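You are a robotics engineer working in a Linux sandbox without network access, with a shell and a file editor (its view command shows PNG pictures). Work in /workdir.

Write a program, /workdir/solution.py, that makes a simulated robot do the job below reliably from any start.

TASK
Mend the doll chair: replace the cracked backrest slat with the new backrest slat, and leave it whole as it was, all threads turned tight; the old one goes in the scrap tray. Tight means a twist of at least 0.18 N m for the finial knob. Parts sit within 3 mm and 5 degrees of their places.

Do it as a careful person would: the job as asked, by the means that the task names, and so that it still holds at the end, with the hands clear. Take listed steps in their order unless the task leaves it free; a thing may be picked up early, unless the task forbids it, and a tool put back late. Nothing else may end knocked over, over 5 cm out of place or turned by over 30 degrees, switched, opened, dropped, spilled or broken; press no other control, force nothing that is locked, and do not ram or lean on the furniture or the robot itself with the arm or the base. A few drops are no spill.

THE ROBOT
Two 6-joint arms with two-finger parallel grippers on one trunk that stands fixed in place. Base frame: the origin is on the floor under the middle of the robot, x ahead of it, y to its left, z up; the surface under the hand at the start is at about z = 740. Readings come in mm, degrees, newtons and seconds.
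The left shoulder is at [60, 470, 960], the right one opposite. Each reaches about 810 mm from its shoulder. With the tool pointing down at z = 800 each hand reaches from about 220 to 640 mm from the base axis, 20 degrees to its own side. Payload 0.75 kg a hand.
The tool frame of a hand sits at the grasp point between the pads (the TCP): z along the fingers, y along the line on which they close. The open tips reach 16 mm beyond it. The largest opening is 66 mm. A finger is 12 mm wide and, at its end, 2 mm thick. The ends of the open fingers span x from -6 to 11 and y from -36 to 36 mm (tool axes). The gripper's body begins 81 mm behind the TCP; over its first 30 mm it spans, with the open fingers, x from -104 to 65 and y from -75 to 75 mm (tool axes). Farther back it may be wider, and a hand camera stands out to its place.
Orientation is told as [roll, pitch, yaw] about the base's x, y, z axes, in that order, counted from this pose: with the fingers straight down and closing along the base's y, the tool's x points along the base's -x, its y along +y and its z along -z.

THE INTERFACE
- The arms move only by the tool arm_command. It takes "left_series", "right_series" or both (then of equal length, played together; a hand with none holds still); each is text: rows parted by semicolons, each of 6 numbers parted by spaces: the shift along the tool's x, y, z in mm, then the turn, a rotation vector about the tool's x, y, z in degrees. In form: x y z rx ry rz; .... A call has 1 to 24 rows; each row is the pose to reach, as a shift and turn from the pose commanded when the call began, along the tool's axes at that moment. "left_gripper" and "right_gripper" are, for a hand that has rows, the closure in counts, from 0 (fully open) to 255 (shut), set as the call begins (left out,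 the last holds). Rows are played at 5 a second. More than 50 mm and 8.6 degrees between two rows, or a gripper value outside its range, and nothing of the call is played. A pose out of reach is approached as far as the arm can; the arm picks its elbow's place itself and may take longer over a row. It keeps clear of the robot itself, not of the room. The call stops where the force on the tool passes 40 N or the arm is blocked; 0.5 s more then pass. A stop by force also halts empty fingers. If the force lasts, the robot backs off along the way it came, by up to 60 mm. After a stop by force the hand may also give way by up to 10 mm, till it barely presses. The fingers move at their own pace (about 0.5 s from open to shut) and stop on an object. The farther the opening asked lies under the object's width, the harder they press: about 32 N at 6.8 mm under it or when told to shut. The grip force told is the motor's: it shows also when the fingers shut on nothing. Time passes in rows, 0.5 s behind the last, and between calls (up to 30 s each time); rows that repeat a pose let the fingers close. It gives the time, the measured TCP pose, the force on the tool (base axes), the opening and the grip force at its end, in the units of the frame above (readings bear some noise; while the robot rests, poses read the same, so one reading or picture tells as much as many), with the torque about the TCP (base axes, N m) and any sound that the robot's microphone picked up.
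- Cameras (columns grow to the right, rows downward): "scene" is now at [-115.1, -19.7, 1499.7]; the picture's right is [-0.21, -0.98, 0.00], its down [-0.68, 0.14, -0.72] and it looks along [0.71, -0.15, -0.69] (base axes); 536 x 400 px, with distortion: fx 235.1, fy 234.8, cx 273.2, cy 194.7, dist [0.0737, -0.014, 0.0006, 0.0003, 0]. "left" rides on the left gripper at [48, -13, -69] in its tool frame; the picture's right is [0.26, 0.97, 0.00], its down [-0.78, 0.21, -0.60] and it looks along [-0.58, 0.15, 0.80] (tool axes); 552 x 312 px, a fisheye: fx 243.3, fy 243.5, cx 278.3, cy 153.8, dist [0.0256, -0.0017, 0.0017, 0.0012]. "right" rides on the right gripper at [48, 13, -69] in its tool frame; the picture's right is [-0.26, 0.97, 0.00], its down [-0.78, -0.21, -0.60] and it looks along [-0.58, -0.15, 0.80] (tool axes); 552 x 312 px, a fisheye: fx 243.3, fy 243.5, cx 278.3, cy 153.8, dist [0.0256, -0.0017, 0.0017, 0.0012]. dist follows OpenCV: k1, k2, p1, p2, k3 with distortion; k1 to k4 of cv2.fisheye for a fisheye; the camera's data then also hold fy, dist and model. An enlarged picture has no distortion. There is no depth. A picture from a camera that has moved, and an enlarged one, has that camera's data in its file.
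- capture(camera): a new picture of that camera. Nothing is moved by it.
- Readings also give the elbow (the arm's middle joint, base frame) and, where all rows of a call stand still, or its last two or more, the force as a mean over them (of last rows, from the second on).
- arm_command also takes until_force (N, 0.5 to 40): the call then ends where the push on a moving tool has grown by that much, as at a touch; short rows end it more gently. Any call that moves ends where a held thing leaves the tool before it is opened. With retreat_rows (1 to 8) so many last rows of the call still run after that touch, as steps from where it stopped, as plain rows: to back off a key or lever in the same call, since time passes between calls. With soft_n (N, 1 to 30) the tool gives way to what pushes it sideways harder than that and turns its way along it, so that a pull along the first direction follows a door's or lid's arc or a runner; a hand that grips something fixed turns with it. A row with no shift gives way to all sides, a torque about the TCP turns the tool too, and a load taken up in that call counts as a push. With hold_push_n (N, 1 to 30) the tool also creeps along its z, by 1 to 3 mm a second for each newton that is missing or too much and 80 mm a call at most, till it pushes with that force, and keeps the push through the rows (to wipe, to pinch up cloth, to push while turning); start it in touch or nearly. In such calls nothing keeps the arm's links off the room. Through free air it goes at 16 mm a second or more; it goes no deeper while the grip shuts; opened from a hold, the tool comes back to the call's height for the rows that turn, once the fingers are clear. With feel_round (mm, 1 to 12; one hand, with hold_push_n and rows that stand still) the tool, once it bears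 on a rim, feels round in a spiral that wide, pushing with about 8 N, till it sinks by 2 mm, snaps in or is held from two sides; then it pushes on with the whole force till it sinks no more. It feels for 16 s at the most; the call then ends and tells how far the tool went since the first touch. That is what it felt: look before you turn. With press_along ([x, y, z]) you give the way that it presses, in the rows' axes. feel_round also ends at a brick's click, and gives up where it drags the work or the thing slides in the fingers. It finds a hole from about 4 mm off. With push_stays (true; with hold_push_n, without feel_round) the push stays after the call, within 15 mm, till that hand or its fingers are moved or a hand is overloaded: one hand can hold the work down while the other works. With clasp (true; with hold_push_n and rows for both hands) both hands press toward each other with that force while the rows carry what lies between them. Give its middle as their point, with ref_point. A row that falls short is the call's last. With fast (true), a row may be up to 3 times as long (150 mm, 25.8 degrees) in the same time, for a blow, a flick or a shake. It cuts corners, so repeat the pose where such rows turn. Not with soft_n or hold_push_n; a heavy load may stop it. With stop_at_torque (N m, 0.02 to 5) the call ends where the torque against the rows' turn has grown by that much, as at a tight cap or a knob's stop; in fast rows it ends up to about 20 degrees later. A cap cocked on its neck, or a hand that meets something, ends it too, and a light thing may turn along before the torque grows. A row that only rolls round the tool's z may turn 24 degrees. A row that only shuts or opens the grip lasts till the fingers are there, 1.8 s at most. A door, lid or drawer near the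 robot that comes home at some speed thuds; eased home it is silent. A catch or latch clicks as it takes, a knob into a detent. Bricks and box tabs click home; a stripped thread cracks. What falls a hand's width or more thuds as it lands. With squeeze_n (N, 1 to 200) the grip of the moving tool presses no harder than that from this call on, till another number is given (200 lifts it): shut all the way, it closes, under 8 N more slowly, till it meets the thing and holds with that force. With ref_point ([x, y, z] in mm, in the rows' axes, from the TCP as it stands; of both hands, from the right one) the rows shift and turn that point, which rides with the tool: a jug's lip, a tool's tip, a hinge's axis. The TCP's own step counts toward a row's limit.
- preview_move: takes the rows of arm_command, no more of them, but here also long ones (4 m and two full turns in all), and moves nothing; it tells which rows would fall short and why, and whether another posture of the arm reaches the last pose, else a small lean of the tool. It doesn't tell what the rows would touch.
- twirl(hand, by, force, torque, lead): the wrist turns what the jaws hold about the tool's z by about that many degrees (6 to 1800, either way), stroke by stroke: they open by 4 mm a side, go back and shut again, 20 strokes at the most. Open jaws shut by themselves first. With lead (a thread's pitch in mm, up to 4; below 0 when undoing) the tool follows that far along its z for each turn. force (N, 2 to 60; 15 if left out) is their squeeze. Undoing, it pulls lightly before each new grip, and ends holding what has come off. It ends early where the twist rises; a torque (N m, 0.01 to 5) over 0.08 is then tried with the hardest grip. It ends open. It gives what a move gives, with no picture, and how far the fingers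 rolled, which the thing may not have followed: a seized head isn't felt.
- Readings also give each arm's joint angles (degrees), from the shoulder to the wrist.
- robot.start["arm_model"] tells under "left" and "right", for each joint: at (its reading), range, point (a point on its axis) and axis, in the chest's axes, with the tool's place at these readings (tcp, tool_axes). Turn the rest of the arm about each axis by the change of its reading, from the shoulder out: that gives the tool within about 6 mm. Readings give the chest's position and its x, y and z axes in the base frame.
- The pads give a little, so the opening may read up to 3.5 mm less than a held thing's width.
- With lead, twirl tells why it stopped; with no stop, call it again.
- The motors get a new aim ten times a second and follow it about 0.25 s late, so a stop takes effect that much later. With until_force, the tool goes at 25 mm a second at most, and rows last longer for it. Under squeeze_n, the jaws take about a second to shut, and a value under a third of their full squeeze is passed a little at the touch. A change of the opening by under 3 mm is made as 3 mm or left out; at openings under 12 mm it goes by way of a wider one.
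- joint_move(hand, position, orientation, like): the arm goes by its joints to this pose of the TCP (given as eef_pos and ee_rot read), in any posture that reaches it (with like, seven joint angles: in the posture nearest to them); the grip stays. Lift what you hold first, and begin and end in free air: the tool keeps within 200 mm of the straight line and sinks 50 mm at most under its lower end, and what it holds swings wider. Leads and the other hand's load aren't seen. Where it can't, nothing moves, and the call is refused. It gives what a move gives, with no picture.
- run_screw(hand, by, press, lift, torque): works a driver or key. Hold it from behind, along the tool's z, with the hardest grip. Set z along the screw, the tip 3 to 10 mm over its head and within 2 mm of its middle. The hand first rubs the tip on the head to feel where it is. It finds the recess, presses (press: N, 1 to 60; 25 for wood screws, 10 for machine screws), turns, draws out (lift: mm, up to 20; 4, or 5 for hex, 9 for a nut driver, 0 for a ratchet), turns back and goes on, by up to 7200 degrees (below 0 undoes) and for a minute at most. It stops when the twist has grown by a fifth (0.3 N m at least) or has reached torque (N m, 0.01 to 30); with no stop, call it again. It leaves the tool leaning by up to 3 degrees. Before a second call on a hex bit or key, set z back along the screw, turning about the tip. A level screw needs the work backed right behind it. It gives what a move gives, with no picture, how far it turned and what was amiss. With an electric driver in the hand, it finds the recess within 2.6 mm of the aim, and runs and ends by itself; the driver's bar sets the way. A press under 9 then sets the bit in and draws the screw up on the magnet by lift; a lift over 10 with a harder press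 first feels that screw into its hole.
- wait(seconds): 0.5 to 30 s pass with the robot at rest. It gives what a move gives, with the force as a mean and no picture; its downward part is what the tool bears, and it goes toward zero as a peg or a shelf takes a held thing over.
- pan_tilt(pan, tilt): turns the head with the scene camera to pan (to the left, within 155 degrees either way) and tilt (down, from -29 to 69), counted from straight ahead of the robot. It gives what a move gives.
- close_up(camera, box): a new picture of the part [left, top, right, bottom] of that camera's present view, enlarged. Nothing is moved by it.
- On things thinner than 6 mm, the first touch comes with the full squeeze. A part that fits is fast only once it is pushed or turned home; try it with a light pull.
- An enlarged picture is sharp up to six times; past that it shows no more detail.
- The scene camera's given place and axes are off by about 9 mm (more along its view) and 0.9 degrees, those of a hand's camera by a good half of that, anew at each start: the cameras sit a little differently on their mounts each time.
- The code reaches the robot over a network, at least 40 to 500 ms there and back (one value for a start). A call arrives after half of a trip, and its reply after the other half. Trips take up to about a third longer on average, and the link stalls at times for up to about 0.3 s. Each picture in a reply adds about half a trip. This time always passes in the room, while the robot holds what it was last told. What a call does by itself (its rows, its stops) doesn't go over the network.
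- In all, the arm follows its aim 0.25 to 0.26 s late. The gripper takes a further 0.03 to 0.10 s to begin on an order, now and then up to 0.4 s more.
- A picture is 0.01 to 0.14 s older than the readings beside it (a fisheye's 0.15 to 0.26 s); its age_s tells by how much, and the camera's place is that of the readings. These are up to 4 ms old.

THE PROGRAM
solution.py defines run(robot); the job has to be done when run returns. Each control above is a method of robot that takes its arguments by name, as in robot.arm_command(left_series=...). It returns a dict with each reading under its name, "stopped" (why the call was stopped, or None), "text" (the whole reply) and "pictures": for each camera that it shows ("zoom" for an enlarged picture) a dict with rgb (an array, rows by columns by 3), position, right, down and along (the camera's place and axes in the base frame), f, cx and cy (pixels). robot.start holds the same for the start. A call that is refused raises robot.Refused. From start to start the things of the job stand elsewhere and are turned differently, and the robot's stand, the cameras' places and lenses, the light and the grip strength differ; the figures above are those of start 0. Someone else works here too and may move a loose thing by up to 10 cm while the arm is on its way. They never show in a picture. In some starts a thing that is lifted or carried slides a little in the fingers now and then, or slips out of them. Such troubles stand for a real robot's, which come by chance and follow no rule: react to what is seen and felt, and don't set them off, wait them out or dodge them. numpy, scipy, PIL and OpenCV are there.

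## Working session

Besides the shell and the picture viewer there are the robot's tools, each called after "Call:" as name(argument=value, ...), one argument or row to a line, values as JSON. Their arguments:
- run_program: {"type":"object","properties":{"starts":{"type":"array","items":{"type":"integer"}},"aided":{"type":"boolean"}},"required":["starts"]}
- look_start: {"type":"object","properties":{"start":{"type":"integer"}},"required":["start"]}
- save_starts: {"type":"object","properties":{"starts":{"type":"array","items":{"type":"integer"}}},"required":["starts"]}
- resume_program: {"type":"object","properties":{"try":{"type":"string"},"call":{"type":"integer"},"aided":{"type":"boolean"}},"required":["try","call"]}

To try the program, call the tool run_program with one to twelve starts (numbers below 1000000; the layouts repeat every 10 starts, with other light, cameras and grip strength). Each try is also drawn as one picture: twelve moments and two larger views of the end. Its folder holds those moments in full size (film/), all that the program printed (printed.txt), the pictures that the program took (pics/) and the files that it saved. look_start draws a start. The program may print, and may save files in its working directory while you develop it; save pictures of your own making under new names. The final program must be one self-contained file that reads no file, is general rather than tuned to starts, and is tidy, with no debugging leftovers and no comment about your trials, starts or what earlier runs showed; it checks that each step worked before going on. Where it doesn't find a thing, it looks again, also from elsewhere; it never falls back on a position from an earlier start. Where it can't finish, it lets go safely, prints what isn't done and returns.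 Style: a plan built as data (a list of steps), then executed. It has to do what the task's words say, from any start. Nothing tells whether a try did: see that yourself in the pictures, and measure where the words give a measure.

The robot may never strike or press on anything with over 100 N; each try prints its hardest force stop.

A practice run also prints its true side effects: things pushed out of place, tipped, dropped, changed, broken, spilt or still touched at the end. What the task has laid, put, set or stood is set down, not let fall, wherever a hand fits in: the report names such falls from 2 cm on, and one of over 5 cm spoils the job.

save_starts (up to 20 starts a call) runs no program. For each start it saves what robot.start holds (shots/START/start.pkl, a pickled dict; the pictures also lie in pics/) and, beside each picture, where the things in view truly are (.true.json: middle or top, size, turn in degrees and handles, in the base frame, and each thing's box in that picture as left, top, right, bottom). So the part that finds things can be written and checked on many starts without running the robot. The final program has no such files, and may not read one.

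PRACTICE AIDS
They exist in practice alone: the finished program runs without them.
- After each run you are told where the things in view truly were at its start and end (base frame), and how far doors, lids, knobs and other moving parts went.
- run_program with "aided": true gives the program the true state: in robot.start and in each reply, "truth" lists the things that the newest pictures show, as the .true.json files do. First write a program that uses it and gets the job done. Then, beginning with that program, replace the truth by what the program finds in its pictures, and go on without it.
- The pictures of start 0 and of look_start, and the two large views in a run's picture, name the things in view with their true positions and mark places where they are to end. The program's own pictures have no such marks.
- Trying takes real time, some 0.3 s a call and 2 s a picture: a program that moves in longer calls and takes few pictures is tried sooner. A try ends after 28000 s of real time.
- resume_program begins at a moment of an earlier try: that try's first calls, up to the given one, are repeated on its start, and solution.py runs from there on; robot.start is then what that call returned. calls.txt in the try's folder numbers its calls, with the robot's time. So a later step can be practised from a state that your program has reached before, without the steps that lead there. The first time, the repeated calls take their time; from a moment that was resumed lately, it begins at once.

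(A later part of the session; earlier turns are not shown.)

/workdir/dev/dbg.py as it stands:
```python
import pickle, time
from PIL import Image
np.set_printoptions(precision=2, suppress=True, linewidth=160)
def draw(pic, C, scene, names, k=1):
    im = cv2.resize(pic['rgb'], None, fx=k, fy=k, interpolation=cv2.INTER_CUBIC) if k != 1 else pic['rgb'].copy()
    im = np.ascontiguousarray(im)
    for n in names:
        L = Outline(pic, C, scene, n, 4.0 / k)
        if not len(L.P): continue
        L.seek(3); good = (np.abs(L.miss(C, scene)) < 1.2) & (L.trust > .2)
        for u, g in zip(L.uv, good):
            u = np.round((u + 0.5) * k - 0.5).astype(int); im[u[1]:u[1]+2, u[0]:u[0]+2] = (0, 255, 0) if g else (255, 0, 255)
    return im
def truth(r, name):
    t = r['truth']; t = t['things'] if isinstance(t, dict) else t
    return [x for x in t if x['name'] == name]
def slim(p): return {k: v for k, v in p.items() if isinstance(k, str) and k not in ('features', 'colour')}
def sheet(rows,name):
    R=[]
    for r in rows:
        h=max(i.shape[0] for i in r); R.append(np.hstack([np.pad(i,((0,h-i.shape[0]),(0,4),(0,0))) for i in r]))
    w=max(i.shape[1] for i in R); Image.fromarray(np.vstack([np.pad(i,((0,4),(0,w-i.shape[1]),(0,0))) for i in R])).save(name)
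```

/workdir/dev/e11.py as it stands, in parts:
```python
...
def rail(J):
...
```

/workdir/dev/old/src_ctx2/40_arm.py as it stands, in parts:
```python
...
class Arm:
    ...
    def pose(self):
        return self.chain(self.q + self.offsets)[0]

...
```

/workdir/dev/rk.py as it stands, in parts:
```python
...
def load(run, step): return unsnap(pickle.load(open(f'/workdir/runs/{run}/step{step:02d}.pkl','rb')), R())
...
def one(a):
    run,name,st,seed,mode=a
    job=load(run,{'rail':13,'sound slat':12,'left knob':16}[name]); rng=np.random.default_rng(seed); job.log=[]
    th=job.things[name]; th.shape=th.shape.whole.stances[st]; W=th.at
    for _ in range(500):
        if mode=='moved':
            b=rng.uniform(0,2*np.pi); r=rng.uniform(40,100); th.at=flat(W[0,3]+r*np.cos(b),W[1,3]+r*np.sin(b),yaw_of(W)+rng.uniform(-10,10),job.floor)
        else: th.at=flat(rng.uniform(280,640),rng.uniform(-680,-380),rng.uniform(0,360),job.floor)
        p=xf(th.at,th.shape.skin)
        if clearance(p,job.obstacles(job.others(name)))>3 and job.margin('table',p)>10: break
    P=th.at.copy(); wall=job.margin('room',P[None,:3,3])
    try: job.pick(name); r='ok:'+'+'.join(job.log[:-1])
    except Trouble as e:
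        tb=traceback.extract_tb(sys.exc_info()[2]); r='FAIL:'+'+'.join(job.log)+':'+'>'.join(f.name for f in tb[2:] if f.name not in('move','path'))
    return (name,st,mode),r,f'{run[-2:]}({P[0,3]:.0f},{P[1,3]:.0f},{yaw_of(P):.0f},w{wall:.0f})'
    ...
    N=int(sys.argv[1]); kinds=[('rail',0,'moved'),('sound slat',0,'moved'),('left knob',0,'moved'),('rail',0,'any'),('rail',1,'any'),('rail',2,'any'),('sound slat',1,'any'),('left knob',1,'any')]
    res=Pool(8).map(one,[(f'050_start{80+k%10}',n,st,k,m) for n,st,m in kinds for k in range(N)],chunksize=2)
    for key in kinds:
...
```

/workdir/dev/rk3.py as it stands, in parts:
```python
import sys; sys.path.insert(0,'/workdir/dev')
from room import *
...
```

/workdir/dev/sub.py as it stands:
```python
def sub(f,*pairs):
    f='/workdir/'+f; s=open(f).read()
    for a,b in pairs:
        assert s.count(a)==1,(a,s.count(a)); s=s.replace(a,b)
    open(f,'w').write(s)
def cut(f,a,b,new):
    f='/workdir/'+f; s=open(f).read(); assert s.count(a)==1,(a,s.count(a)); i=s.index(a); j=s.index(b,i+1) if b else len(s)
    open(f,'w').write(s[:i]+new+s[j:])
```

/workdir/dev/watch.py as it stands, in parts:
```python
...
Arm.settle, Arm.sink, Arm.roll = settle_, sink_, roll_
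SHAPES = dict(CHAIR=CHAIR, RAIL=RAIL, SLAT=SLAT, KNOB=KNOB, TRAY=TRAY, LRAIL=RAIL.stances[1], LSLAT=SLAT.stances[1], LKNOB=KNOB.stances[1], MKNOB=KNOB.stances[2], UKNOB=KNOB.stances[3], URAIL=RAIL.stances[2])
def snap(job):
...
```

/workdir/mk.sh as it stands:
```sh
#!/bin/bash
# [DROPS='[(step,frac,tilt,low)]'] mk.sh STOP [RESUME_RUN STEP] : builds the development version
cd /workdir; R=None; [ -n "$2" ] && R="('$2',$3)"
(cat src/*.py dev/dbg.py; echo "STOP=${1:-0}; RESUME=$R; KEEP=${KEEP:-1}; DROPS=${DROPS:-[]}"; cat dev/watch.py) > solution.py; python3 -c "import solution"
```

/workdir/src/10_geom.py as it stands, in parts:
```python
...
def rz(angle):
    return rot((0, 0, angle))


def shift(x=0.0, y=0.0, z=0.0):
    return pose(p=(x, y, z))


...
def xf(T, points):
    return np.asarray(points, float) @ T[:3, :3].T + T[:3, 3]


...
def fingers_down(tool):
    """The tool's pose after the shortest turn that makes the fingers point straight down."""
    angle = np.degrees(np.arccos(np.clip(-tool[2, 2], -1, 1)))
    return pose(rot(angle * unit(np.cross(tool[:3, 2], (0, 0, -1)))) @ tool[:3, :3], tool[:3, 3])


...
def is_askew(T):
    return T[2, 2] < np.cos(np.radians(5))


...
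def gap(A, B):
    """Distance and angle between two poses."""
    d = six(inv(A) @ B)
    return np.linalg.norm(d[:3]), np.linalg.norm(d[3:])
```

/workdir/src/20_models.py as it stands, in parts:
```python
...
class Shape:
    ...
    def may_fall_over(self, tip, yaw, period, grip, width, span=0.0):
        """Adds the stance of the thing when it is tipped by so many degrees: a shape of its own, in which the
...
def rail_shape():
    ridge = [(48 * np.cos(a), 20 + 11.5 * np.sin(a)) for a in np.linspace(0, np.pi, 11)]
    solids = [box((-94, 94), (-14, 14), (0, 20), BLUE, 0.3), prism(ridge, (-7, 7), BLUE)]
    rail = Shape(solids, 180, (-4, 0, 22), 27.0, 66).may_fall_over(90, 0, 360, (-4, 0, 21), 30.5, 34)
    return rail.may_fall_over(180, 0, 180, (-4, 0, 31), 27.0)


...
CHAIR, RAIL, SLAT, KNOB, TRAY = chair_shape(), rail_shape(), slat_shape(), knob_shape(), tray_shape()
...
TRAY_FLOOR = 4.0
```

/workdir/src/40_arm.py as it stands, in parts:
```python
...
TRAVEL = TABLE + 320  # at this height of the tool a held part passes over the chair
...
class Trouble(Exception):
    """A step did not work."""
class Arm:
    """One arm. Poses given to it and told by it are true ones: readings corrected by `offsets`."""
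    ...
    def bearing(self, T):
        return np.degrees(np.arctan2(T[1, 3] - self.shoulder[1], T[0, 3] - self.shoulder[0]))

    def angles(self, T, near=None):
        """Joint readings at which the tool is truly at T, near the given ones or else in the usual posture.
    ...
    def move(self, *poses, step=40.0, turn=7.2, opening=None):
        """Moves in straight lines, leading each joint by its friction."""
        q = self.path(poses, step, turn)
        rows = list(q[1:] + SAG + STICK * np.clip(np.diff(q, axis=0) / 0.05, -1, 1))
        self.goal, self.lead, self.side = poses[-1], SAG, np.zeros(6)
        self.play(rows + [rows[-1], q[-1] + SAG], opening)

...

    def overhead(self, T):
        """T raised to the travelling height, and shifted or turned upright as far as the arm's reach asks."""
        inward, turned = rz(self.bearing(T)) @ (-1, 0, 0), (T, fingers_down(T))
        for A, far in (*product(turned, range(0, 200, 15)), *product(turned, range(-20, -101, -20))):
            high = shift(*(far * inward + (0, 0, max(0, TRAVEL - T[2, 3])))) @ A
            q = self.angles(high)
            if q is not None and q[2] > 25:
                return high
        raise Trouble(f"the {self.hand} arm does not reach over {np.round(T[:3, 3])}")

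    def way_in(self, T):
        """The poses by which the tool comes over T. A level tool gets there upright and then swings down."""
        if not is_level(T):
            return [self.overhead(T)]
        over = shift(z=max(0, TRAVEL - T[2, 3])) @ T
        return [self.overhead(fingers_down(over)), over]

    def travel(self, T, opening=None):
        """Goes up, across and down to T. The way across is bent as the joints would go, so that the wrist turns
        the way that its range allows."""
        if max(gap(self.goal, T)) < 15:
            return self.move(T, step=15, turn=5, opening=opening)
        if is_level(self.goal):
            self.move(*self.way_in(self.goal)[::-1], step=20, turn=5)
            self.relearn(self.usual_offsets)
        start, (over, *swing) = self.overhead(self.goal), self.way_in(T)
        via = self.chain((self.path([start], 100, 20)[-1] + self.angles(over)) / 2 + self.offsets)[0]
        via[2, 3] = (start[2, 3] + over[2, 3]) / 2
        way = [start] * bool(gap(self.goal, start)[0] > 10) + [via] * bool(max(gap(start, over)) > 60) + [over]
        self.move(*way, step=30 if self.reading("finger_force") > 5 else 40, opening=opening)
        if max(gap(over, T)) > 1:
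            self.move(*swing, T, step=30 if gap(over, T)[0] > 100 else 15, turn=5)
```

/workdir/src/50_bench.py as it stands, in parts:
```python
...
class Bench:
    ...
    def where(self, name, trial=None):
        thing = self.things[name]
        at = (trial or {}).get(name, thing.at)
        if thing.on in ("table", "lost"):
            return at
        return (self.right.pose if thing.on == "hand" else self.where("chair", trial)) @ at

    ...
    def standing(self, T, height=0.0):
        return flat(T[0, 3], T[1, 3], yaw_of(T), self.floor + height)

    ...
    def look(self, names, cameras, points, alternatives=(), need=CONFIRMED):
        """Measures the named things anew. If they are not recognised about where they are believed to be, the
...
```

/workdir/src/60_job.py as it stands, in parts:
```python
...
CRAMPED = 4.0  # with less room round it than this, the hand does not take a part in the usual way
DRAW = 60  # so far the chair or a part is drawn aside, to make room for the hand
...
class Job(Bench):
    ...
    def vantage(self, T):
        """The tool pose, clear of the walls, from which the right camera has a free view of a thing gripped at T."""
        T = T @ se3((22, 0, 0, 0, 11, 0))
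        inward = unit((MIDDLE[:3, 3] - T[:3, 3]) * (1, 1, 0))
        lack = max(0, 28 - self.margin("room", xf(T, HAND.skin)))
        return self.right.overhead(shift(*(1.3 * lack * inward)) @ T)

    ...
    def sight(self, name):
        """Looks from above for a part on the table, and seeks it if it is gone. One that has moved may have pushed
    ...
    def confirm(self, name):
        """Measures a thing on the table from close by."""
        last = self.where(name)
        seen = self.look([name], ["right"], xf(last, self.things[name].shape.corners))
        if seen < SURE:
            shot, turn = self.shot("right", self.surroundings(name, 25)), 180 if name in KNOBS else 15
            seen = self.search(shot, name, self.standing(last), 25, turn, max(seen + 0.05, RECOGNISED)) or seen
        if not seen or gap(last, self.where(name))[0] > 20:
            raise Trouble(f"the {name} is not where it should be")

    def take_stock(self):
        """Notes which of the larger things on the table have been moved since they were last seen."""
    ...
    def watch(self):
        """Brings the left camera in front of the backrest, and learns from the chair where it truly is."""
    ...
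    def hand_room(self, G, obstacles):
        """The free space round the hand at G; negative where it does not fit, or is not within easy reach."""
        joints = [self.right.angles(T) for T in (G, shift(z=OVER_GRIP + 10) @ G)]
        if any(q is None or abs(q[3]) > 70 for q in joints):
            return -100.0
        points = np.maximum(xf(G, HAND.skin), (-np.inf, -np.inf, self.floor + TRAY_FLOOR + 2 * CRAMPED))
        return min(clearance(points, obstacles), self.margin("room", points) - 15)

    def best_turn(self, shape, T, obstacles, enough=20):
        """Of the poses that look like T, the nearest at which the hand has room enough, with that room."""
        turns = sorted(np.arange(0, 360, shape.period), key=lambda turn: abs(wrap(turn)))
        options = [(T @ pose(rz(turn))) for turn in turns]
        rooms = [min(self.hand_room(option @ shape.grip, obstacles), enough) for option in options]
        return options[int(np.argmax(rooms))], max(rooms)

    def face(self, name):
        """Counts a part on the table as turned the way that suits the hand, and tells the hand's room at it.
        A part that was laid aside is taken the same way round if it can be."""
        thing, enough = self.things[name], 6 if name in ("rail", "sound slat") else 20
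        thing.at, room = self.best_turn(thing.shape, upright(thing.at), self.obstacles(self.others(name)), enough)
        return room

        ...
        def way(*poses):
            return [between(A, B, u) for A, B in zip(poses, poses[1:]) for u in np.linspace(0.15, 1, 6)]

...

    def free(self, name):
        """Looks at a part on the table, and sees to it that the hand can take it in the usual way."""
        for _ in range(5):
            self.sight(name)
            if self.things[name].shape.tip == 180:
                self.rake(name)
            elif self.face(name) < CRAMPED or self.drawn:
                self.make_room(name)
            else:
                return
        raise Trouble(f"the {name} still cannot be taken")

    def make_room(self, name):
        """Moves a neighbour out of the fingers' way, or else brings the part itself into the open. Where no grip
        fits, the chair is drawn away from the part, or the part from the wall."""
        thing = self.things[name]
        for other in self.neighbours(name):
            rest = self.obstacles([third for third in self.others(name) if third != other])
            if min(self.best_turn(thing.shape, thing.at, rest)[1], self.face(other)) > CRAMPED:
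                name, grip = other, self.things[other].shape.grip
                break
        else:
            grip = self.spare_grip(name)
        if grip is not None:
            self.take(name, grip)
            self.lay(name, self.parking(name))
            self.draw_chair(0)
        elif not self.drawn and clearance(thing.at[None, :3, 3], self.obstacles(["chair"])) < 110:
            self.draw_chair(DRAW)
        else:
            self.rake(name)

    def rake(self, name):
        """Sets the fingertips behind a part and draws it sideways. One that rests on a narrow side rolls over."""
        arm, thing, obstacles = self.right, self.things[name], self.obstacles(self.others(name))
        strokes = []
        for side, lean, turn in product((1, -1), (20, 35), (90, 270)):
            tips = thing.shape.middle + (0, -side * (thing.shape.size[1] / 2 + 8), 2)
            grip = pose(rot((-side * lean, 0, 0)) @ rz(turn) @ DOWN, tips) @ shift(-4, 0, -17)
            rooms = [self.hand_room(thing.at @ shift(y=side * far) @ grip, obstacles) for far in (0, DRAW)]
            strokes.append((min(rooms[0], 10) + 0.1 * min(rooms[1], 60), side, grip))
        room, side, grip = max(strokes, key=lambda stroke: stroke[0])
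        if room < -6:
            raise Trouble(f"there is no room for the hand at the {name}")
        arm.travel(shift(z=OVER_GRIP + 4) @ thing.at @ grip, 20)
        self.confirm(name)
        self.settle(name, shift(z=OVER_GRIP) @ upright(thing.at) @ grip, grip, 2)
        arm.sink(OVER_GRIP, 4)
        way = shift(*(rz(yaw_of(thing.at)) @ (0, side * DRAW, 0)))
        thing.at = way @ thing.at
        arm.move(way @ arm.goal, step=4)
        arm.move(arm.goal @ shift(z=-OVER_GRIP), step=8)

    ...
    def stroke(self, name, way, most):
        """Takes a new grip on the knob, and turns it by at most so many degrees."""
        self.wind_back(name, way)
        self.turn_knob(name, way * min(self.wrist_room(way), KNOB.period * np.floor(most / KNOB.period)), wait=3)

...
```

```bash
cd /workdir && cat > dev/rk2.py <<'E'
import sys; sys.path.insert(0,'/workdir/dev')
from rk import *
_oh=Arm.overhead; _path=Arm.path
def oh(s,T):
    try: return _oh(s,T)
    except Trouble:
        l=s.limits.copy(); s.limits=l*3; print('  overhead',T[:3,3].round(), s.angles(T), s.angles(shift(-30,0,TRAVEL-T[2,3])@T)); s.limits=l; raise
def path(s,poses,step,turn):
    try: return _path(s,poses,step,turn)
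    except Trouble:
        l=s.limits.copy(); s.limits=l*3; print('  path from',s.q.round(),'to',[(P[:3,3].round(), None if s.angles(P) is None else s.angles(P).round()) for P in poses]); s.limits=l; raise
Arm.overhead=oh; Arm.path=path
from multiprocessing import Pool
import io, contextlib
def two(a):
    f=io.StringIO()
    with contextlib.redirect_stdout(f): r=one(a)
    return r,f.getvalue()
kinds=[('rail',0,'moved'),('sound slat',0,'moved'),('rail',2,'any'),('left knob',1,'any')]
for r,t in Pool(8).map(two,[(f'050_start{80+k%10}',n,st,k,m) for n,st,m in kinds for k in range(60)],chunksize=2):
    if t: print(r[1][-30:],r[2],t.replace('array','').replace('. ',' ').replace('.,',',').replace('  ',' ').strip()[:230])
E
OMP_NUM_THREADS=1 python3 dev/rk2.py
```

```text
ree>make_room>rake>rake>travel 83(606,-641,-174,w44) path from [ -9 41 27  1 121 -14.] to [(([ 574, -602, 1060.]), ([ -8, 46, 18, -15, 114, -63.])), (([ 607, -650, 1060.]), ([ -7,  44,  28, -30,  96, -109.]))]
free>sight>vantage>oh>overhead 85(544,-607,177,w38) overhead [ 527 -513 761.] [ -5.53 35.11 100.92 -2.73 30.98 175.24] [ -5.94  8.13 80.86 -3.05 78.01 175.5 ]
free>sight>vantage>oh>overhead 89(546,-594,176,w51) overhead [ 534 -517 761.] [ -5.79 36.27 98.49 -5.63 32.09 176.11] [ -6.21  9.77 78.45 -5.83 78.63 176.15]
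free>sight>vantage>oh>overhead 87(543,-624,173,w61) overhead [ 537 -557 761.] [-10.64 37.24 95.74  5.45 35.27 178.81] [-11.4  11.47 75.52  5.16 81.27 178.81]
FAIL:rake:free>sight>travel 88(601,-612,-175,w52) path from [ 5 49 71 -38 67 -71.] to [(([ 595, -541, 1060.]), ([ 5, 38, 39, -35, 102, -97.])), (([ 604, -547, 1060.]), ([ -2, 42, 27, -16, 106, 34.])), (([ 614, -551, 1060.]), ([ -9, 41, 27,  4, 103, 168.]))]
free>sight>vantage>oh>overhead 87(540,-645,172,w40) overhead [ 527 -551 761.] [-10.05 35.72 98.86  4.94 33.66 180.83] [-10.78  9.14 78.72  4.84 80.38 180.48]
free>sight>vantage>oh>overhead 81(586,-633,177,w42) overhead [ 564 -547 763.] [ -9.17 40.43 89.45  2.64 42.68 172.4 ] [ -9.79 16.73 68.81  2.08 87.03 173.11]
lose>travel>way_in>oh>overhead 86(552,-549,176,w97) overhead [ 515 -546 800.] [-10.42 26.06 110.22 -0  23.06 169.84] [-11.27  0.93 91.52 -2.68 66.84 172.91]
free>sight>vantage>oh>overhead 85(621,-604,175,w41) overhead [ 589 -521 761.] [ -5.5  44.08 82.57 -3.62 40.34 178.49] [ -5.86 21.7  61.19 -3.56 84.1 178.15]
free>sight>vantage>oh>overhead 89(456,-570,172,w75) overhead [ 467 -519 761.] [ -6.8  28.05 115.44  -6.72  23.36 -180.14] [ -7.4  -3.12  94.56  -6.35  75.4 -181.1 ]
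>lay>travel>way_in>oh>overhead 80(590,-450,-172,w85) overhead [ 526 -435 828.] [  5.03  23.23 107.7  -4.69  29.77 -172.33] [  5.44  2.04  89.93  -3.16  68.7 -174.28]
lose>travel>way_in>oh>overhead 80(535,-567,-179,w88) overhead [ 580 -506 823.] [ -4.76 31.79 93.45  2.25 35.48 171.72] [ -5.09 12.71 75.82  1.01 72.16 173.52]
free>sight>vantage>oh>overhead 85(397,-604,175,w41) overhead [ 419 -507 783.] [ -6  18.61 127.07 -3.37 21.31 177.77] [ -6.62 -12.44 104.73 -3.41 74.71 177.37]
AIL:rake:free>rake>rake>travel 85(637,-444,44,w88) path from [ 2 39 31  4 99 139.] to [(([ 619, -438, 1060.]), ([ 5, 42, 26, -8, 99, 4.])), (([ 630, -453, 1060.]), ([  7,  43,  27, -20,  96, -132.]))]
free>sight>vantage>oh>overhead 86(537,-436,-163,w128) overhead [ 536 -373 759.] [ 10.98 37.59 96.18 -3.23 34.44 172.68] [ 11.76 11.62 75.97 -4.26 80.59 175.02]
AIL:rake:free>rake>rake>travel 81(623,-450,45,w88) path from [ 3 37 35  8 103 139.] to [(([ 617, -439, 1060.]), ([ 5, 41, 29, -3, 103,  3.])), (([ 632, -458, 1060.]), ([  7,  42,  27, -15, 101, -133.]))]
free>sight>vantage>oh>overhead 89(505,-483,5,w162) overhead [ 517 -422 760.] [  6.09  34.26 102.88  -6.7  29.7 -180 ] [  6.56  6.5  82.81  -6.6  77.54 -179.84]
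free>sight>vantage>oh>overhead 80(563,-430,-163,w116) overhead [ 563 -367 760.] [ 11.08 41.45 87.73  0.69 40.47 172.39] [ 11.82 17.7  66.97 -0.12 84.96 174.43]
_room>take>take>enclose>travel 81(619,-588,92,w86) path from [ -7 42 27 13 116 86.] to [(([ 601, -541, 1060.]), ([ -8, 40, 30,  1, 106, -30.])), (([ 619, -587, 1060.]), ([ -8,  36,  39, -11,  92, -146.]))]
```

```bash
cd /workdir && python3 - <<'E'
exec(open('dev/sub.py').read())
cut('src/40_arm.py','    def overhead(self, T):','    def way_in(','''    def overhead(self, T):
        """T raised to the travelling height, and shifted, turned upright or rolled as far as the arm's reach asks."""
        inward, turned = rz(self.bearing(T)) @ (-1, 0, 0), (T, fingers_down(T))
        tries = [*product(turned, range(0, 200, 15)), *product(turned, range(-20, -101, -20))]
        for roll, (A, far) in product((0, -25, 25), tries):
            high = shift(*(far * inward + (0, 0, max(0, TRAVEL - T[2, 3])))) @ A @ pose(rz(roll))
            q = self.angles(high)
            if q is not None and q[2] > 25:
                return high
        raise Trouble(f"the {self.hand} arm does not reach over {np.round(T[:3, 3])}")

''')
sub('src/40_arm.py',
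('''        way = [start] * bool(gap(self.goal, start)[0] > 10) + [via] * bool(max(gap(start, over)) > 60) + [over]
        self.move(*way, step''','''        way = [start] * bool(gap(self.goal, start)[0] > 10) + [self.overhead(via)] * bool(max(gap(start, over)) > 60)
        self.move(*way, over, step'''))
sub('src/60_job.py',('q is None or abs(q[3]) > 70 for q','q is None or abs(q[3]) > 70 or abs(q[5]) > 165 for q'))
E
./mk.sh 14 053_start88 13; OMP_NUM_THREADS=1 python3 dev/rk.py 100
```

```text
('rail', 0, 'moved') {'ok:rake': 31, 'ok:take': 23, 'ok:rake+take': 5, 'ok:': 36}
     2 FAIL:rake:free>sight>travel 83(606,-641,-174,w44) 88(601,-612,-175,w52)
     2 FAIL:rake:free>make_room>rake>rake 84(623,-537,-95,w62) 84(608,-546,-97,w77)
     1 FAIL:rake:free>make_room>rake>rake>travel 81(586,-633,177,w42)
('sound slat', 0, 'moved') {'ok:take': 31, 'ok:': 56, 'ok:rake': 11, 'ok:rake+take': 1}
     1 FAIL:rake+rake+rake+rake+rake:free 86(551,-556,-176,w89)
('left knob', 0, 'moved') {'ok:take': 16, 'ok:': 78}
     6 FAIL:rake:free>make_room>rake>rake 81(333,-627,-176,w48) 80(325,-621,-171,w33) 80(356,-628,-179,w27)
('rail', 0, 'any') {'ok:rake': 7, 'ok:take': 23, 'ok:': 68}
     1 FAIL:rake:free>make_room>rake>rake 84(615,-538,-104,w69)
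     1 FAIL:take:free>make_room>take>take>enclose>travel 88(621,-517,112,w76)
('rail', 1, 'any') {'ok:rake': 4, 'ok:take': 43, 'ok:': 48, 'ok:rake+take': 3}
     1 FAIL:rake:free>make_room>rake>rake 84(615,-538,-104,w69)
     1 FAIL:take:free>make_room>lay>travel 87(400,-584,140,w100)
('rail', 2, 'any') {'ok:rake': 64, 'ok:rake+take': 26, 'ok:rake+rake+take': 1}
     5 FAIL:rake:free>rake>rake 81(622,-586,152,w86) 85(640,-484,84,w86) 80(605,-563,172,w73)
     3 FAIL:rake:free>rake>rake>travel 85(637,-444,44,w88) 81(623,-450,45,w88) 82(639,-424,78,w85)
     1 FAIL:rake+rake+rake+draw+rake:free 86(537,-436,-163,w128)
('sound slat', 1, 'any') {'ok:': 55, 'ok:rake+take': 5, 'ok:take': 30, 'ok:rake+rake+take': 1, 'ok:rake': 2}
     2 FAIL:rake+rake+rake+rake+rake:free 83(601,-504,170,w94) 88(556,-584,5,w81)
     5 FAIL:rake:free>make_room>rake>rake 84(630,-590,167,w64) 84(615,-538,-104,w69) 84(628,-526,-82,w57)
('left knob', 1, 'any') {'ok:take': 43, 'ok:': 53}
     2 FAIL:rake:free>make_room>rake>rake 80(624,-618,-62,w37) 84(598,-612,-95,w43)
     2 FAIL:take:free>make_room>take>take>enclose>travel 81(619,-588,92,w86) 82(639,-424,78,w85)
```

```bash
cd /workdir && python3 - <<'E'
exec(open('dev/sub.py').read())
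sub('src/60_job.py',
('''            rooms = [self.hand_room(thing.at @ shift(y=side * far) @ grip, obstacles) for far in (0, DRAW)]
            strokes.append((min(rooms[0], 10) + 0.1 * min(rooms[1], 60), side, grip))
        room, side, grip = max(strokes, key=lambda stroke: stroke[0])
        if room < -6:
            raise Trouble(f"there is no room for the hand at the {name}")
''','''            goal = thing.at @ shift(y=side * DRAW)
            room = min(self.hand_room(T @ grip, obstacles) for T in (thing.at, goal))
            if room > -10:
                strokes.append((min(room, CRAMPED) + 0.2 * self.best_turn(thing.shape, goal, obstacles)[1], side, grip))
        if not strokes:
            raise Trouble(f"there is no room for the hand at the {name}")
        _, side, grip = max(strokes, key=lambda stroke: stroke[0])
'''),('abs(q[3]) > 70','abs(q[3]) > 95'))
E
./mk.sh 14 053_start88 13; OMP_NUM_THREADS=1 python3 dev/rk.py 100 | cut -c1-170
```

```text
('rail', 0, 'moved') {'ok:rake': 31, 'ok:take': 23, 'ok:rake+take': 5, 'ok:': 36}
     2 FAIL:rake:free>sight>travel 83(606,-641,-174,w44) 88(601,-612,-175,w52)
     2 FAIL:rake:free>make_room>rake>rake 84(623,-537,-95,w62) 84(608,-546,-97,w77)
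     1 FAIL:rake:free>make_room>rake>rake>travel 81(586,-633,177,w42)
('sound slat', 0, 'moved') {'ok:take': 31, 'ok:': 56, 'ok:rake': 11, 'ok:rake+take': 1, 'ok:rake+rake+take': 1}
('left knob', 0, 'moved') {'ok:take': 18, 'ok:': 78}
     4 FAIL:rake:free>make_room>rake>rake 80(325,-621,-171,w33) 80(356,-628,-179,w27) 86(370,-616,-177,w29)
('rail', 0, 'any') {'ok:rake': 7, 'ok:take': 23, 'ok:': 68}
     1 FAIL:rake:free>make_room>rake>rake 84(615,-538,-104,w69)
     1 FAIL:take:free>make_room>take>take>enclose>travel 88(621,-517,112,w76)
('rail', 1, 'any') {'ok:rake': 4, 'ok:take': 43, 'ok:': 48, 'ok:rake+take': 3}
     1 FAIL:rake:free>make_room>rake>rake 84(615,-538,-104,w69)
     1 FAIL:take:free>make_room>lay>travel 87(400,-584,140,w100)
('rail', 2, 'any') {'ok:rake': 64, 'ok:rake+take': 23}
     10 FAIL:rake:free>rake>rake 81(622,-586,152,w86) 85(640,-484,84,w86) 80(605,-563,172,w73)
     3 FAIL:rake:free>rake>rake>travel 85(637,-444,44,w88) 81(623,-450,45,w88) 82(639,-424,78,w85)
('sound slat', 1, 'any') {'ok:': 55, 'ok:rake+take': 5, 'ok:take': 30, 'ok:rake+rake+take': 1, 'ok:rake': 2, 'ok:rake+rake': 1}
     1 FAIL:rake+rake+rake+rake+rake:free 83(601,-504,170,w94)
     5 FAIL:rake:free>make_room>rake>rake 84(630,-590,167,w64) 84(615,-538,-104,w69) 84(628,-526,-82,w57)
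('left knob', 1, 'any') {'ok:take': 43, 'ok:': 53}
     2 FAIL:rake:free>make_room>rake>rake 80(624,-618,-62,w37) 84(598,-612,-95,w43)
     2 FAIL:take:free>make_room>take>take>enclose>travel 81(619,-588,92,w86) 82(639,-424,78,w85)
```

```bash
cd /workdir && sed -i 's/abs(q\[3\]) > 95/abs(q[3]) > 90/' src/60_job.py && ./mk.sh 14 053_start88 13
```

```text
(no output)
```

Call:
resume_program(
  try="053_start88",
  call=670,
)

```text
start 88: the program ran to its end; ended at 1379 s after 94 calls; force stops 0; side effects: none; picture: runs/055_start88/film.png
truly, at the start (base frame, mm): doll chair middle [412.0, -93.0, 864.0], turned -107.0 degrees; backrest slat middle [309.0, -315.0, 763.0], turned -96.0 degrees; backrest slat middle [474.0, -112.0, 937.0], turned -107.0 degrees; crest rail middle [474.0, -112.0, 977.0], turned -107.0 degrees; finial knob middle [495.0, -40.0, 998.0], turned -107.0 degrees; finial knob middle [452.0, -183.0, 998.0], turned -107.0 degrees; cracked backrest slat middle [474.0, -112.0, 891.0], turned -107.0 degrees; doll scrap top [477.0, -303.0, 744.0], turned -98.0 degrees; long spacer middle [346.0, 444.0, 750.0], turned 1.0 degrees; long spacer middle [482.0, 443.0, 750.0], turned 179.0 degrees; long spacer middle [348.0, 373.0, 750.0], turned -180.0 degrees; long spacer middle [484.0, 372.0, 750.0], turned -1.0 degrees; short spacer middle [414.0, 301.0, 750.0], turned 2.0 degrees; short spacer middle [322.0, 302.0, 750.0], turned 0.0 degrees; seat slat middle [382.0, 666.0, 750.0], turned -90.0 degrees; short spacer middle [594.0, 443.0, 750.0], turned 0.0 degrees
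truly, at the end (base frame, mm): doll chair middle [377.0, -81.0, 864.0], turned 167.0 degrees; backrest slat middle [364.0, -143.0, 891.0], turned 167.0 degrees; backrest slat middle [364.0, -143.0, 937.0], turned -13.0 degrees; crest rail middle [363.0, -144.0, 977.0], turned -13.0 degrees; finial knob middle [330.0, -537.0, 757.0], turned -68.0 degrees; finial knob middle [402.0, -492.0, 757.0], turned 113.0 degrees; cracked backrest slat middle [478.0, -310.0, 767.0], turned 175.0 degrees; doll scrap top [475.0, -311.0, 744.0], turned -95.0 degrees; scrap tray middle [475.0, -311.0, 755.0], turned -95.0 degrees; short spacer middle [414.0, 301.0, 750.0], turned 2.0 degrees; short spacer middle [322.0, 302.0, 750.0], turned 0.0 degrees; short spacer middle [506.0, 302.0, 750.0], turned -1.0 degrees; short spacer middle [596.0, 301.0, 750.0], turned -2.0 degrees; long spacer middle [348.0, 373.0, 750.0], turned -180.0 degrees; long spacer middle [484.0, 372.0, 750.0], turned -1.0 degrees
steps 14
```

```bash
cd /workdir && cut -c1-150 runs/055_start88/dev.txt | head -16; grep "could not\|== step" runs/055_start88/dev.txt; ./mk.sh 14 053_start80 13
```

```text
  v001 c672 t1210 search15L90 ok | rail r79/82 d[0.9 0.9 0.5 -0.2 -0.2 0.1]
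  v002 c675 t1215 lookL90 FAIL | rail r1/202 d[0. -0.2 -0.  0. -0.  0.4]
  v003 c676 t1215 search25L90 ok | rail r47/48 d[-47.  75.8 -1.  -0.  0.1 -5. ]
could not put the rail back: the rail is not where it should be
    sight left 0.86
  v004 c686 t1237 search15L90 ok | rail r72/74 d[-0.5 -0.4 -0.3 -0.2 -0.  0. ]
  v005 c689 t1244 lookL90 ok | rail r92/92 d[0.6 0.3 -0.1 -0.1 -0. -0.1]
     settle 2 [-0.4  1.3 -0.2 -0.1 -0.1  0.1];     sink [-2.6 -8.5 10.7 -1.   0.4 -0.4] F [-11.8, -0.5, 15.1]
  v006 c696 t1263 search15L90 ok | rail r51/53 d[-2.7 -28.6  1.2 -0.2 -0.1 -1.7]
  v007 c699 t1269 lookL90 ok | rail r163/171 d[0.9 0.1 -0.9 0.2 -0.1 0. ]
     settle 4 [ 0.2 -1.1  0.7 -0.2 -0.   0. ];     sink [ 0.4 -0.7  0.6  0.  -0.1  0. ] F [0.6, 0.3, 2.0]
  v008 c710 t1292 lookL90 ok | rail r120/128,s65/66 d[-0.3 -0.1 -0.2 0.1 0.3 -0.1]
     settle 2 [-0.4  3.4  0.4 -0.  -0.3 -0. ];     sink [-1.2  3.7  1.3  0.1 -0.2  0.1] F [-1.1, 0.7, 4.0]
  v009 c716 t1303 lookL90 ok | rail r163/171 d[-0.4 -0.5 -0.6 0.1 0. -0.1]
  v010 c718 t1307 search15L90 ok | rail r79/82 d[-0.1 -0.3 0.9 0. -0.1 0.1]
  v011 c721 t1311 lookL90 ok | rail r191/202 d[-0.2 0.2 -0.6 0. -0.1 -0.1]
could not put the rail back: the rail is not where it should be
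== step 14 call 764 t 1379 real 205 
```

Call:
resume_program(
  try="053_start80",
  call=586,
)

```text
start 80: the program ran to its end; ended at 1630 s after 337 calls; force stops 0; side effects: none; picture: runs/056_start80/film.png
truly, at the start (base frame, mm): doll chair middle [397.0, -81.0, 864.0], turned -111.0 degrees; backrest slat middle [297.0, -301.0, 763.0], turned -79.0 degrees; backrest slat middle [457.0, -104.0, 937.0], turned -111.0 degrees; crest rail middle [457.0, -104.0, 977.0], turned -111.0 degrees; finial knob middle [483.0, -33.0, 998.0], turned -111.0 degrees; finial knob middle [430.0, -174.0, 998.0], turned -111.0 degrees; cracked backrest slat middle [457.0, -104.0, 891.0], turned -111.0 degrees; doll scrap top [522.0, -321.0, 744.0], turned -97.0 degrees; long spacer middle [346.0, 444.0, 750.0], turned 1.0 degrees; long spacer middle [348.0, 373.0, 750.0], turned -180.0 degrees; short spacer middle [322.0, 302.0, 750.0], turned 0.0 degrees; scrap tray middle [522.0, -321.0, 755.0], turned -97.0 degrees; long spacer middle [482.0, 443.0, 750.0], turned 179.0 degrees
truly, at the end (base frame, mm): doll chair middle [402.0, -94.0, 864.0], turned 165.0 degrees; backrest slat middle [386.0, -156.0, 891.0], turned 165.0 degrees; backrest slat middle [385.0, -156.0, 937.0], turned 165.0 degrees; crest rail middle [385.0, -156.0, 969.0], turned -15.0 degrees; finial knob middle [335.0, -541.0, 753.0], turned 91.0 degrees; finial knob middle [392.0, -481.0, 757.0], turned 112.0 degrees; cracked backrest slat middle [524.0, -315.0, 767.0], turned -9.0 degrees; doll scrap top [523.0, -314.0, 744.0], turned -98.0 degrees; short spacer middle [414.0, 301.0, 750.0], turned 2.0 degrees; short spacer middle [506.0, 302.0, 750.0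], turned -1.0 degrees; scrap tray middle [523.0, -314.0, 755.0], turned -98.0 degrees; short spacer middle [322.0, 302.0, 750.0], turned 0.0 degrees; short spacer middle [596.0, 301.0, 750.0], turned -2.0 degrees; long spacer middle [484.0, 372.0, 750.0], turned -1.0 degrees; long spacer middle [348.0, 373.0, 750.0], turned -180.0 degrees
steps 13
```

```bash
cd /workdir && cut -c1-150 runs/056_start80/dev.txt | head -16; grep "could not\|== step" runs/056_start80/dev.txt
```

```text
  v001 c588 t1149 search15 ok | rail r75/80 d[10.1 -5.4 2.4 0.1 -0.  1.1]
  v002 c591 t1154 look ok | rail r166/181 d[12.9 -0.7 7.9 -1.1 1.5 0. ]
     settle 2 [ 1.6  0.3  1.   0.1 -0.3  0.2];     sink [ 1.9  0.1  0.9 -0.  -0.1  0.1] F [-0.1, 0.2, 1.0]
  v003 c602 t1174 look ok | chair r18/18,s151/166,l110/126 d[2.7 -1.1 1.2 -0.2 -0.2 0. ] | rail r112/116,s36/47,l114/179 d[-2.8 0.2 0.8 0.2 0.3 -0. ] 
     settle 4 [ 0.4 -0.1  1.2  0.  -0.  -0. ];     sink [ 0.9  0.5  0.5  0.1 -0.  -0.1] F [0.4, 0.2, 0.8]
  v004 c610 t1186 look ok | chair r11/11,s152/155,l112/132 d[0.1 -0.1 0.3 -0. -0. -0. ] | rail r114/118,s33/41,l106/173 d[-1.7 0.  0.1 0.1 -0. -0. ] r
     settle 3 [ 0.1  0.6 -0.3  0.1  0.   0.1];     sink [0.6 1.2 1.3 0.  0.1 0.1] F [-0.6, 0.4, -0.1]
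  v005 c618 t1198 look ok | chair r10/10,s152/168,l111/133 d[0.2 -0.  0.4 0.  0.  0. ] | rail r113/117,s35/41,l109/174 d[-1.8 -0.  0.1 0.1 -0. -0. ] r
     settle 5 [-0.5  0.2  1.3  0.2 -0.   0. ];     sink [-1.9 -1.  -2.  -0.1  0.3  0. ] F [0.8, 1.3, -0.1]
  v006 c628 t1215 look ok | chair r9/9,s154/156,l112/136 d[0.5 0.3 0.1 0.  0. -0. ] | rail r110/117,s40/40,l136/170 d[-7.5 -0.  0.  0.1 0.  0. ] rel[-
     settle 4 [ 0.   0.3  1.2 -0.1 -0.1 -0.1];     sink [ 0.2  0.4  2.1 -0.1 -0.1 -0.1] F [0.4, 0.6, 0.3]
  v007 c637 t1230 look ok | chair r0/9,s152/155,l116/135 d[-2.  0.1 -0.1 0.  0. -0.1] | rail r113/114,s38/38,l147/178 d[-1.7 -0.  0.  0. -0.1 0. ] rel
     sink [ 0.3  0.8  2.6 -0.1  0.  -0.2] F [0.5, 0.3, 0.3]
  v008 c641 t1233 look ok | chair r0/6,s144/146,l121/140 d[0.3 0.  0.3 -0. -0. -0. ] | rail r106/107,s35/35,l135/168 d[-0. -0. -0.1 0.  0.  0. ] rel[-
     sink [ 0.6  0.9  5.1  0.1 -0.1 -0.3] F [0.5, 0.3, 10.4]
  v009 c647 t1241 look ok | chair r17/19,s132/134,l101/123 d[-0.8 0.6 -0.5 0.1 0.  0.1] | rail r133/151,s68/68,l98/144 d[0.3 -0.3 3.6 0.2 1.7 -0.3] re
could not put the rail back: the rail is not seated
could not put the rail back: the rail is not seated
could not put the rail back: the rail is not seated
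could not put the rail back: the rail is not seated
could not put the rail back: the rail is not seated
could not put the rail back: the rail is not seated
```

```bash
cd /workdir && python3 - <<'E'
exec(open('dev/sub.py').read())
sub('src/60_job.py',
('''        """Measures a thing on the table from close by."""
        last = self.where(name)
        seen = self.look([name], ["right"], xf(last, self.things[name].shape.corners))
''','''        """Measures a thing on the table from close by. A rail on its head shows only by standing too high."""
        thing, last = self.things[name], self.where(name)
        seen = self.look([name], ["right"], xf(last, thing.shape.corners))
'''),
('''        if not seen or gap(last, self.where(name))[0] > 20:
            raise Trouble(f"the {name} is not where it should be")

    def take_stock''','''        if thing.shape is RAIL and not is_askew(thing.at) and thing.at[2, 3] > self.floor + TRAY_FLOOR + 3:
            thing.shape, thing.at = RAIL.stances[-1], self.standing(thing.at)
        if not seen or gap(last, thing.at)[0] > 20:
            raise Trouble(f"the {name} is not where it should be")

    def take_stock'''))
E
./mk.sh 14 053_start80 13; python3 - <<'E'
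import sys,pickle,glob,numpy as np
sys.path.insert(0,'/workdir')
z=[]
for f in sorted(glob.glob('/workdir/runs/0[45]*/step09.pkl')):
    st=pickle.load(open(f,'rb')); s,on,at,_=st['things']['rail']
    if s=='RAIL': z.append(round(at[2,3]-st['floor'],1))
print(len(z),sorted(z))
E
```

```text
29 [np.float64(-2.0), np.float64(-1.9), np.float64(-1.6), np.float64(-1.6), np.float64(-1.4), np.float64(-1.4), np.float64(-1.2), np.float64(-1.2), np.float64(-0.9), np.float64(-0.2), np.float64(-0.2), np.float64(-0.1), np.float64(-0.1), np.float64(0.0), np.float64(0.0), np.float64(0.1), np.float64(0.1), np.float64(0.2), np.float64(0.6), np.float64(0.7), np.float64(1.4), np.float64(1.9), np.float64(2.5), np.float64(2.5), np.float64(2.7), np.float64(2.8), np.float64(3.1), np.float64(3.1), np.float64(10.6)]
```

Call:
resume_program(
  try="053_start80",
  call=586,
)

```text
start 80: the program ran to its end; ended at 1586 s after 191 calls; force stops 0; side effects: doll crest is still touched; picture: runs/057_start80/film.png
truly, at the start (base frame, mm): doll chair middle [397.0, -81.0, 864.0], turned -111.0 degrees; backrest slat middle [297.0, -301.0, 763.0], turned -79.0 degrees; backrest slat middle [457.0, -104.0, 937.0], turned -111.0 degrees; crest rail middle [457.0, -104.0, 977.0], turned -111.0 degrees; finial knob middle [483.0, -33.0, 998.0], turned -111.0 degrees; finial knob middle [430.0, -174.0, 998.0], turned -111.0 degrees; cracked backrest slat middle [457.0, -104.0, 891.0], turned -111.0 degrees; doll scrap top [522.0, -321.0, 744.0], turned -97.0 degrees; long spacer middle [346.0, 444.0, 750.0], turned 1.0 degrees; long spacer middle [348.0, 373.0, 750.0], turned -180.0 degrees; short spacer middle [322.0, 302.0, 750.0], turned 0.0 degrees; scrap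 tray middle [522.0, -321.0, 755.0], turned -97.0 degrees; long spacer middle [482.0, 443.0, 750.0], turned 179.0 degrees
truly, at the end (base frame, mm): doll chair middle [402.0, -95.0, 864.0], turned 165.0 degrees; backrest slat middle [386.0, -157.0, 891.0], turned 165.0 degrees; backrest slat middle [384.0, -156.0, 937.0], turned 165.0 degrees; crest rail middle [362.0, -481.0, 1074.0], turned 179.0 degrees; finial knob middle [335.0, -541.0, 753.0], turned 91.0 degrees; finial knob middle [392.0, -481.0, 757.0], turned 112.0 degrees; cracked backrest slat middle [524.0, -315.0, 767.0], turned -9.0 degrees; doll scrap top [523.0, -314.0, 744.0], turned -98.0 degrees; long spacer middle [348.0, 373.0, 750.0], turned -180.0 degrees; short spacer middle [322.0, 302.0, 750.0], turned 0.0 degrees; long spacer middle [346.0, 444.0, 750.0], turned 1.0 degrees; scrap tray middle [523.0, -314.0, 755.0], turned -98.0 degrees; short spacer middle [414.0, 301.0, 750.0], turned 2.0 degrees; long spacer middle [484.0, 372.0, 750.0], turned -1.0 degrees; long spacer middle [482.0, 443.0, 750.0], turned 179.0 degrees; short spacer middle [506.0, 302.0, 750.0], turned -1.0 degrees
steps 13
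```

```bash
cd /workdir && cut -c1-130 runs/057_start80/dev.txt | head -22; grep "could not\|== step" runs/057_start80/dev.txt
```

```text
  v001 c588 t1149 search15 ok | rail r75/80 d[10.1 -5.3 2.4 0.1 -0.  1.1]
  v002 c591 t1154 look ok | rail r165/180 d[12.5 -0.8 8. -1.1 1.5 0.1]
could not put the rail back: the rail lies otherwise than it seemed from above
    sight left 0.87
  v003 c601 t1176 search15L180 ok | rail r81/81 d[-13.8 -0.2  1.2  0.1  0.4 -0.1]
  v004 c601 t1176 search15 ok | right knob r19/23 d[0.7 0.7 0.2 0.1 0.2 -0.7]
  v005 c604 t1183 lookL180 ok | rail r166/166 d[-0.9 -0.1 -0.9 0.  1.2 -0. ]
     settle 1 [ 0.3  0.2  1.  -0.2 -0.2  0.2];     sink [ 0.6 -5.3  5.9 -1.  -0.4  0.2] F [-1.8, -3.2, 8.6]
  v006 c610 t1200 search15L180 ok | rail r62/62 d[0.8 -4.6 -0.1 0.1 0.1 0.4]
  v007 c613 t1208 lookL180 ok | rail r168/168 d[-1.6 -0.6 -0.  0.1 1.5 0.2]
     settle 1 [-0.5  1.6  0.2 -0.2 -0.3 -0. ];     sink [ 0.6  4.8  6.1  0.1 -0.6  0.2] F [-0.9, 0.8, 7.6]
  v008 c619 t1225 search15L180 ok | rail r72/72 d[3.1 5.5 -0.1 0.4 0.2 -0.4]
  v009 c622 t1232 lookL180 ok | rail r169/169 d[-1.1 -1.  0.2 -0.1 1.4 0. ]
     settle 1 [ 0.   0.9  1.8 -0.3 -0.1  0.5];     sink [ 0.9 -3.3  6.5 -0.9 -0.5  0.6] F [-1.8, -2.4, 7.8]
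  v010 c628 t1250 search15L180 ok | rail r62/62 d[1.2 -5.2 -0.1 0.1 0.1 0.6]
  v011 c631 t1257 lookL180 ok | rail r168/168 d[-1.7 -0.4 -0.  0.1 1.6 0.1]
     settle 1 [-0.5  0.   0.2 -0.3 -0.1  0.2];     sink [ 1.   7.7  4.8  0.3 -0.1  0.3] F [-2.1, 3.7, 7.8]
  v012 c637 t1274 search15L180 FAIL | rail r54/64 d[-1.2 -6.5 14.6 -6.  1.6 0.5]
  v013 c637 t1274 search140L180 FAIL | rail r54/64 d[-1.2 -6.5 14.6 -6.  1.6 0.5]
  v014 c639 t1279 search380 ok | rail s37/41 d[-8.4  0.2  -0.2  0.   0.1 -179.6]
  v015 c641 t1286 search15 FAIL | rail r54/66 d[8.1 -5.2 17.6 -8.6 1.2 -0. ]
  v016 c641 t1286 search140L180 FAIL | rail r55/67 d[6.8 -6.3 14.7 -5.8 1.4 -0. ]
could not put the rail back: the rail lies otherwise than it seemed from above
could not put the rail back: the hand's camera does not recognise the rail
could not put the rail back: the fingers did not close on the rail
could not put the rail back: the hand's camera does not recognise the rail
could not put the rail back: the chair or the rail is not where it should be
could not put the rail back: the hand's camera does not recognise the chair
```

```bash
cd /workdir && python3 - <<'E'
exec(open('dev/sub.py').read())
sub('src/20_models.py',
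('''    return rail.may_fall_over(180, 0, 180, (-4, 0, 31), 27.0)
''','''    rail.may_fall_over(148, 0, 360, (-4, 0, 28), 27.0)  # let go like this, it topples onto its side
    return rail.may_fall_over(180, 0, 180, (-4, 0, 36), 27.0)
'''))
cut('src/60_job.py','    def free(self, name):','    def make_room(','''    def free(self, name):
        """Looks at a part on the table, and sees to it that the hand can take it in the usual way."""
        for _ in range(5):
            self.sight(name)
            if self.face(name) >= CRAMPED and not self.drawn:
                return
            self.make_room(name)
        raise Trouble(f"the {name} is still in a tight spot")

''')
sub('src/60_job.py',('''Sets the fingertips behind a part and draws it sideways. One that rests on a narrow side rolls over.''','''Sets the fingertips behind a part, with the hand leaning away from the wall, and draws it sideways.'''))
sub('dev/watch.py',("URAIL=RAIL.stances[2])","MRAIL=RAIL.stances[2], URAIL=RAIL.stances[3])"))
E
./mk.sh 14 053_start80 13
```

```text
(no output)
```

Call:
resume_program(
  try="053_start80",
  call=586,
)

```text
start 80: the program ran to its end; ended at 1388 s after 103 calls; force stops 0; side effects: doll crest is still touched; picture: runs/058_start80/film.png
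truly, at the start (base frame, mm): doll chair middle [397.0, -81.0, 864.0], turned -111.0 degrees; backrest slat middle [297.0, -301.0, 763.0], turned -79.0 degrees; backrest slat middle [457.0, -104.0, 937.0], turned -111.0 degrees; crest rail middle [457.0, -104.0, 977.0], turned -111.0 degrees; finial knob middle [483.0, -33.0, 998.0], turned -111.0 degrees; finial knob middle [430.0, -174.0, 998.0], turned -111.0 degrees; cracked backrest slat middle [457.0, -104.0, 891.0], turned -111.0 degrees; doll scrap top [522.0, -321.0, 744.0], turned -97.0 degrees; long spacer middle [346.0, 444.0, 750.0], turned 1.0 degrees; long spacer middle [348.0, 373.0, 750.0], turned -180.0 degrees; short spacer middle [322.0, 302.0, 750.0], turned 0.0 degrees; scrap tray middle [522.0, -321.0, 755.0], turned -97.0 degrees; long spacer middle [482.0, 443.0, 750.0], turned 179.0 degrees
truly, at the end (base frame, mm): doll chair middle [402.0, -95.0, 864.0], turned 165.0 degrees; backrest slat middle [386.0, -157.0, 891.0], turned 165.0 degrees; backrest slat middle [384.0, -156.0, 937.0], turned 165.0 degrees; crest rail middle [363.0, -481.0, 1074.0], turned -1.0 degrees; finial knob middle [335.0, -541.0, 753.0], turned 91.0 degrees; finial knob middle [392.0, -481.0, 757.0], turned 112.0 degrees; cracked backrest slat middle [524.0, -315.0, 767.0], turned -9.0 degrees; doll scrap top [523.0, -314.0, 744.0], turned -98.0 degrees; long spacer middle [348.0, 373.0, 750.0], turned -180.0 degrees; short spacer middle [322.0, 302.0, 750.0], turned 0.0 degrees; long spacer middle [346.0, 444.0, 750.0], turned 1.0 degrees; scrap tray middle [523.0, -314.0, 755.0], turned -98.0 degrees; short spacer middle [414.0, 301.0, 750.0], turned 2.0 degrees; long spacer middle [484.0, 372.0, 750.0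], turned -1.0 degrees; long spacer middle [482.0, 443.0, 750.0], turned 179.0 degrees; short spacer middle [506.0, 302.0, 750.0], turned -1.0 degrees
steps 13
```

```bash
cd /workdir && cut -c1-130 runs/058_start80/dev.txt | head -20; grep "could not\|== step" runs/058_start80/dev.txt
```

```text
  v001 c588 t1149 search15 ok | rail r75/80 d[10.1 -5.3 2.4 0.1 -0.  1.1]
  v002 c591 t1154 look ok | rail r167/182 d[12.6 -0.8 7.9 -1.1 1.5 0.1]
could not put the rail back: the rail lies otherwise than it seemed from above
    sight left 0.86
  v003 c601 t1176 search15L180 ok | rail r81/81 d[-14.4  0.3  1.2  0.2  0.5  0. ]
  v004 c601 t1176 search15 ok | right knob r20/23 d[0.1 1.1 0.2 0.1 0.2 -0.6]
  v005 c604 t1181 lookL180 ok | rail r217/217 d[-0.5 -0.3 -0.8 0.2 1.4 -0. ]
     settle 2 [-0.5 -0.9 -0.6 -0.1  0.1 -0.1];     sink [ 0.1 -0.9  0.4 -0.   0.1 -0.1] F [-0.6, 0.2, 2.0]
  v006 c614 t1204 lookL148 ok | rail r137/138,s160/166 d[-0.  0.1 -0.1 0.  0. -0. ]
     settle 3 [-1.8  0.1 -0.1 -0.   0.2 -0.1];     sink [-2.4 -0.3  1.7 -0.1  0.3 -0.3] F [-1.5, -0.5, 5.8]
  v007 c621 t1218 lookL148 FAIL | rail r3/218 d[0.9 2.2 -0.  0. -0. -1.7]
  v008 c622 t1218 search25L148 FAIL | rail r26/130 d[2.1 17.4 0.4 -0.1 -0.  3.8]
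could not put the rail back: the rail is not where it should be
    sight left 0.9
  v009 c632 t1245 search15L148 FAIL | rail r49/91 d[-0.8 20.1 -3.3 10.9 13.9 0.3]
  v010 c632 t1245 search140L90 ok | rail r79/82 d[2.5 20.3 4.9 4.1 -2.6 -0.7]
  v011 c632 t1245 search15L90 ok | left knob r19/22 d[-0.9 0.1 0.2 -0.  0.1 -0.2]
  v012 c632 t1245 search15 ok | right knob r17/26 d[-1. -1.1 -0. -0.1 -0.1 5.5]
  v013 c635 t1253 lookL90 ok | rail r191/215 d[-0.9 -2.2 -7. -4.4 7.5 1. ]
     settle 4 [-0.6  0.3 -0.4  0.1 -0.2 -0.1];     sink [ 0.4  0.4 -1.2  0.1 -0.2  0.3] F [0.6, -0.1, 2.2]
could not put the rail back: the rail lies otherwise than it seemed from above
could not put the rail back: the rail is not where it should be
could not put the rail back: the hand's camera does not recognise the chair
could not put the rail back: the hand's camera does not recognise the chair
could not put the rail back: the hand's camera does not recognise the chair
could not put the rail back: the hand's camera does not recognise the chair
```

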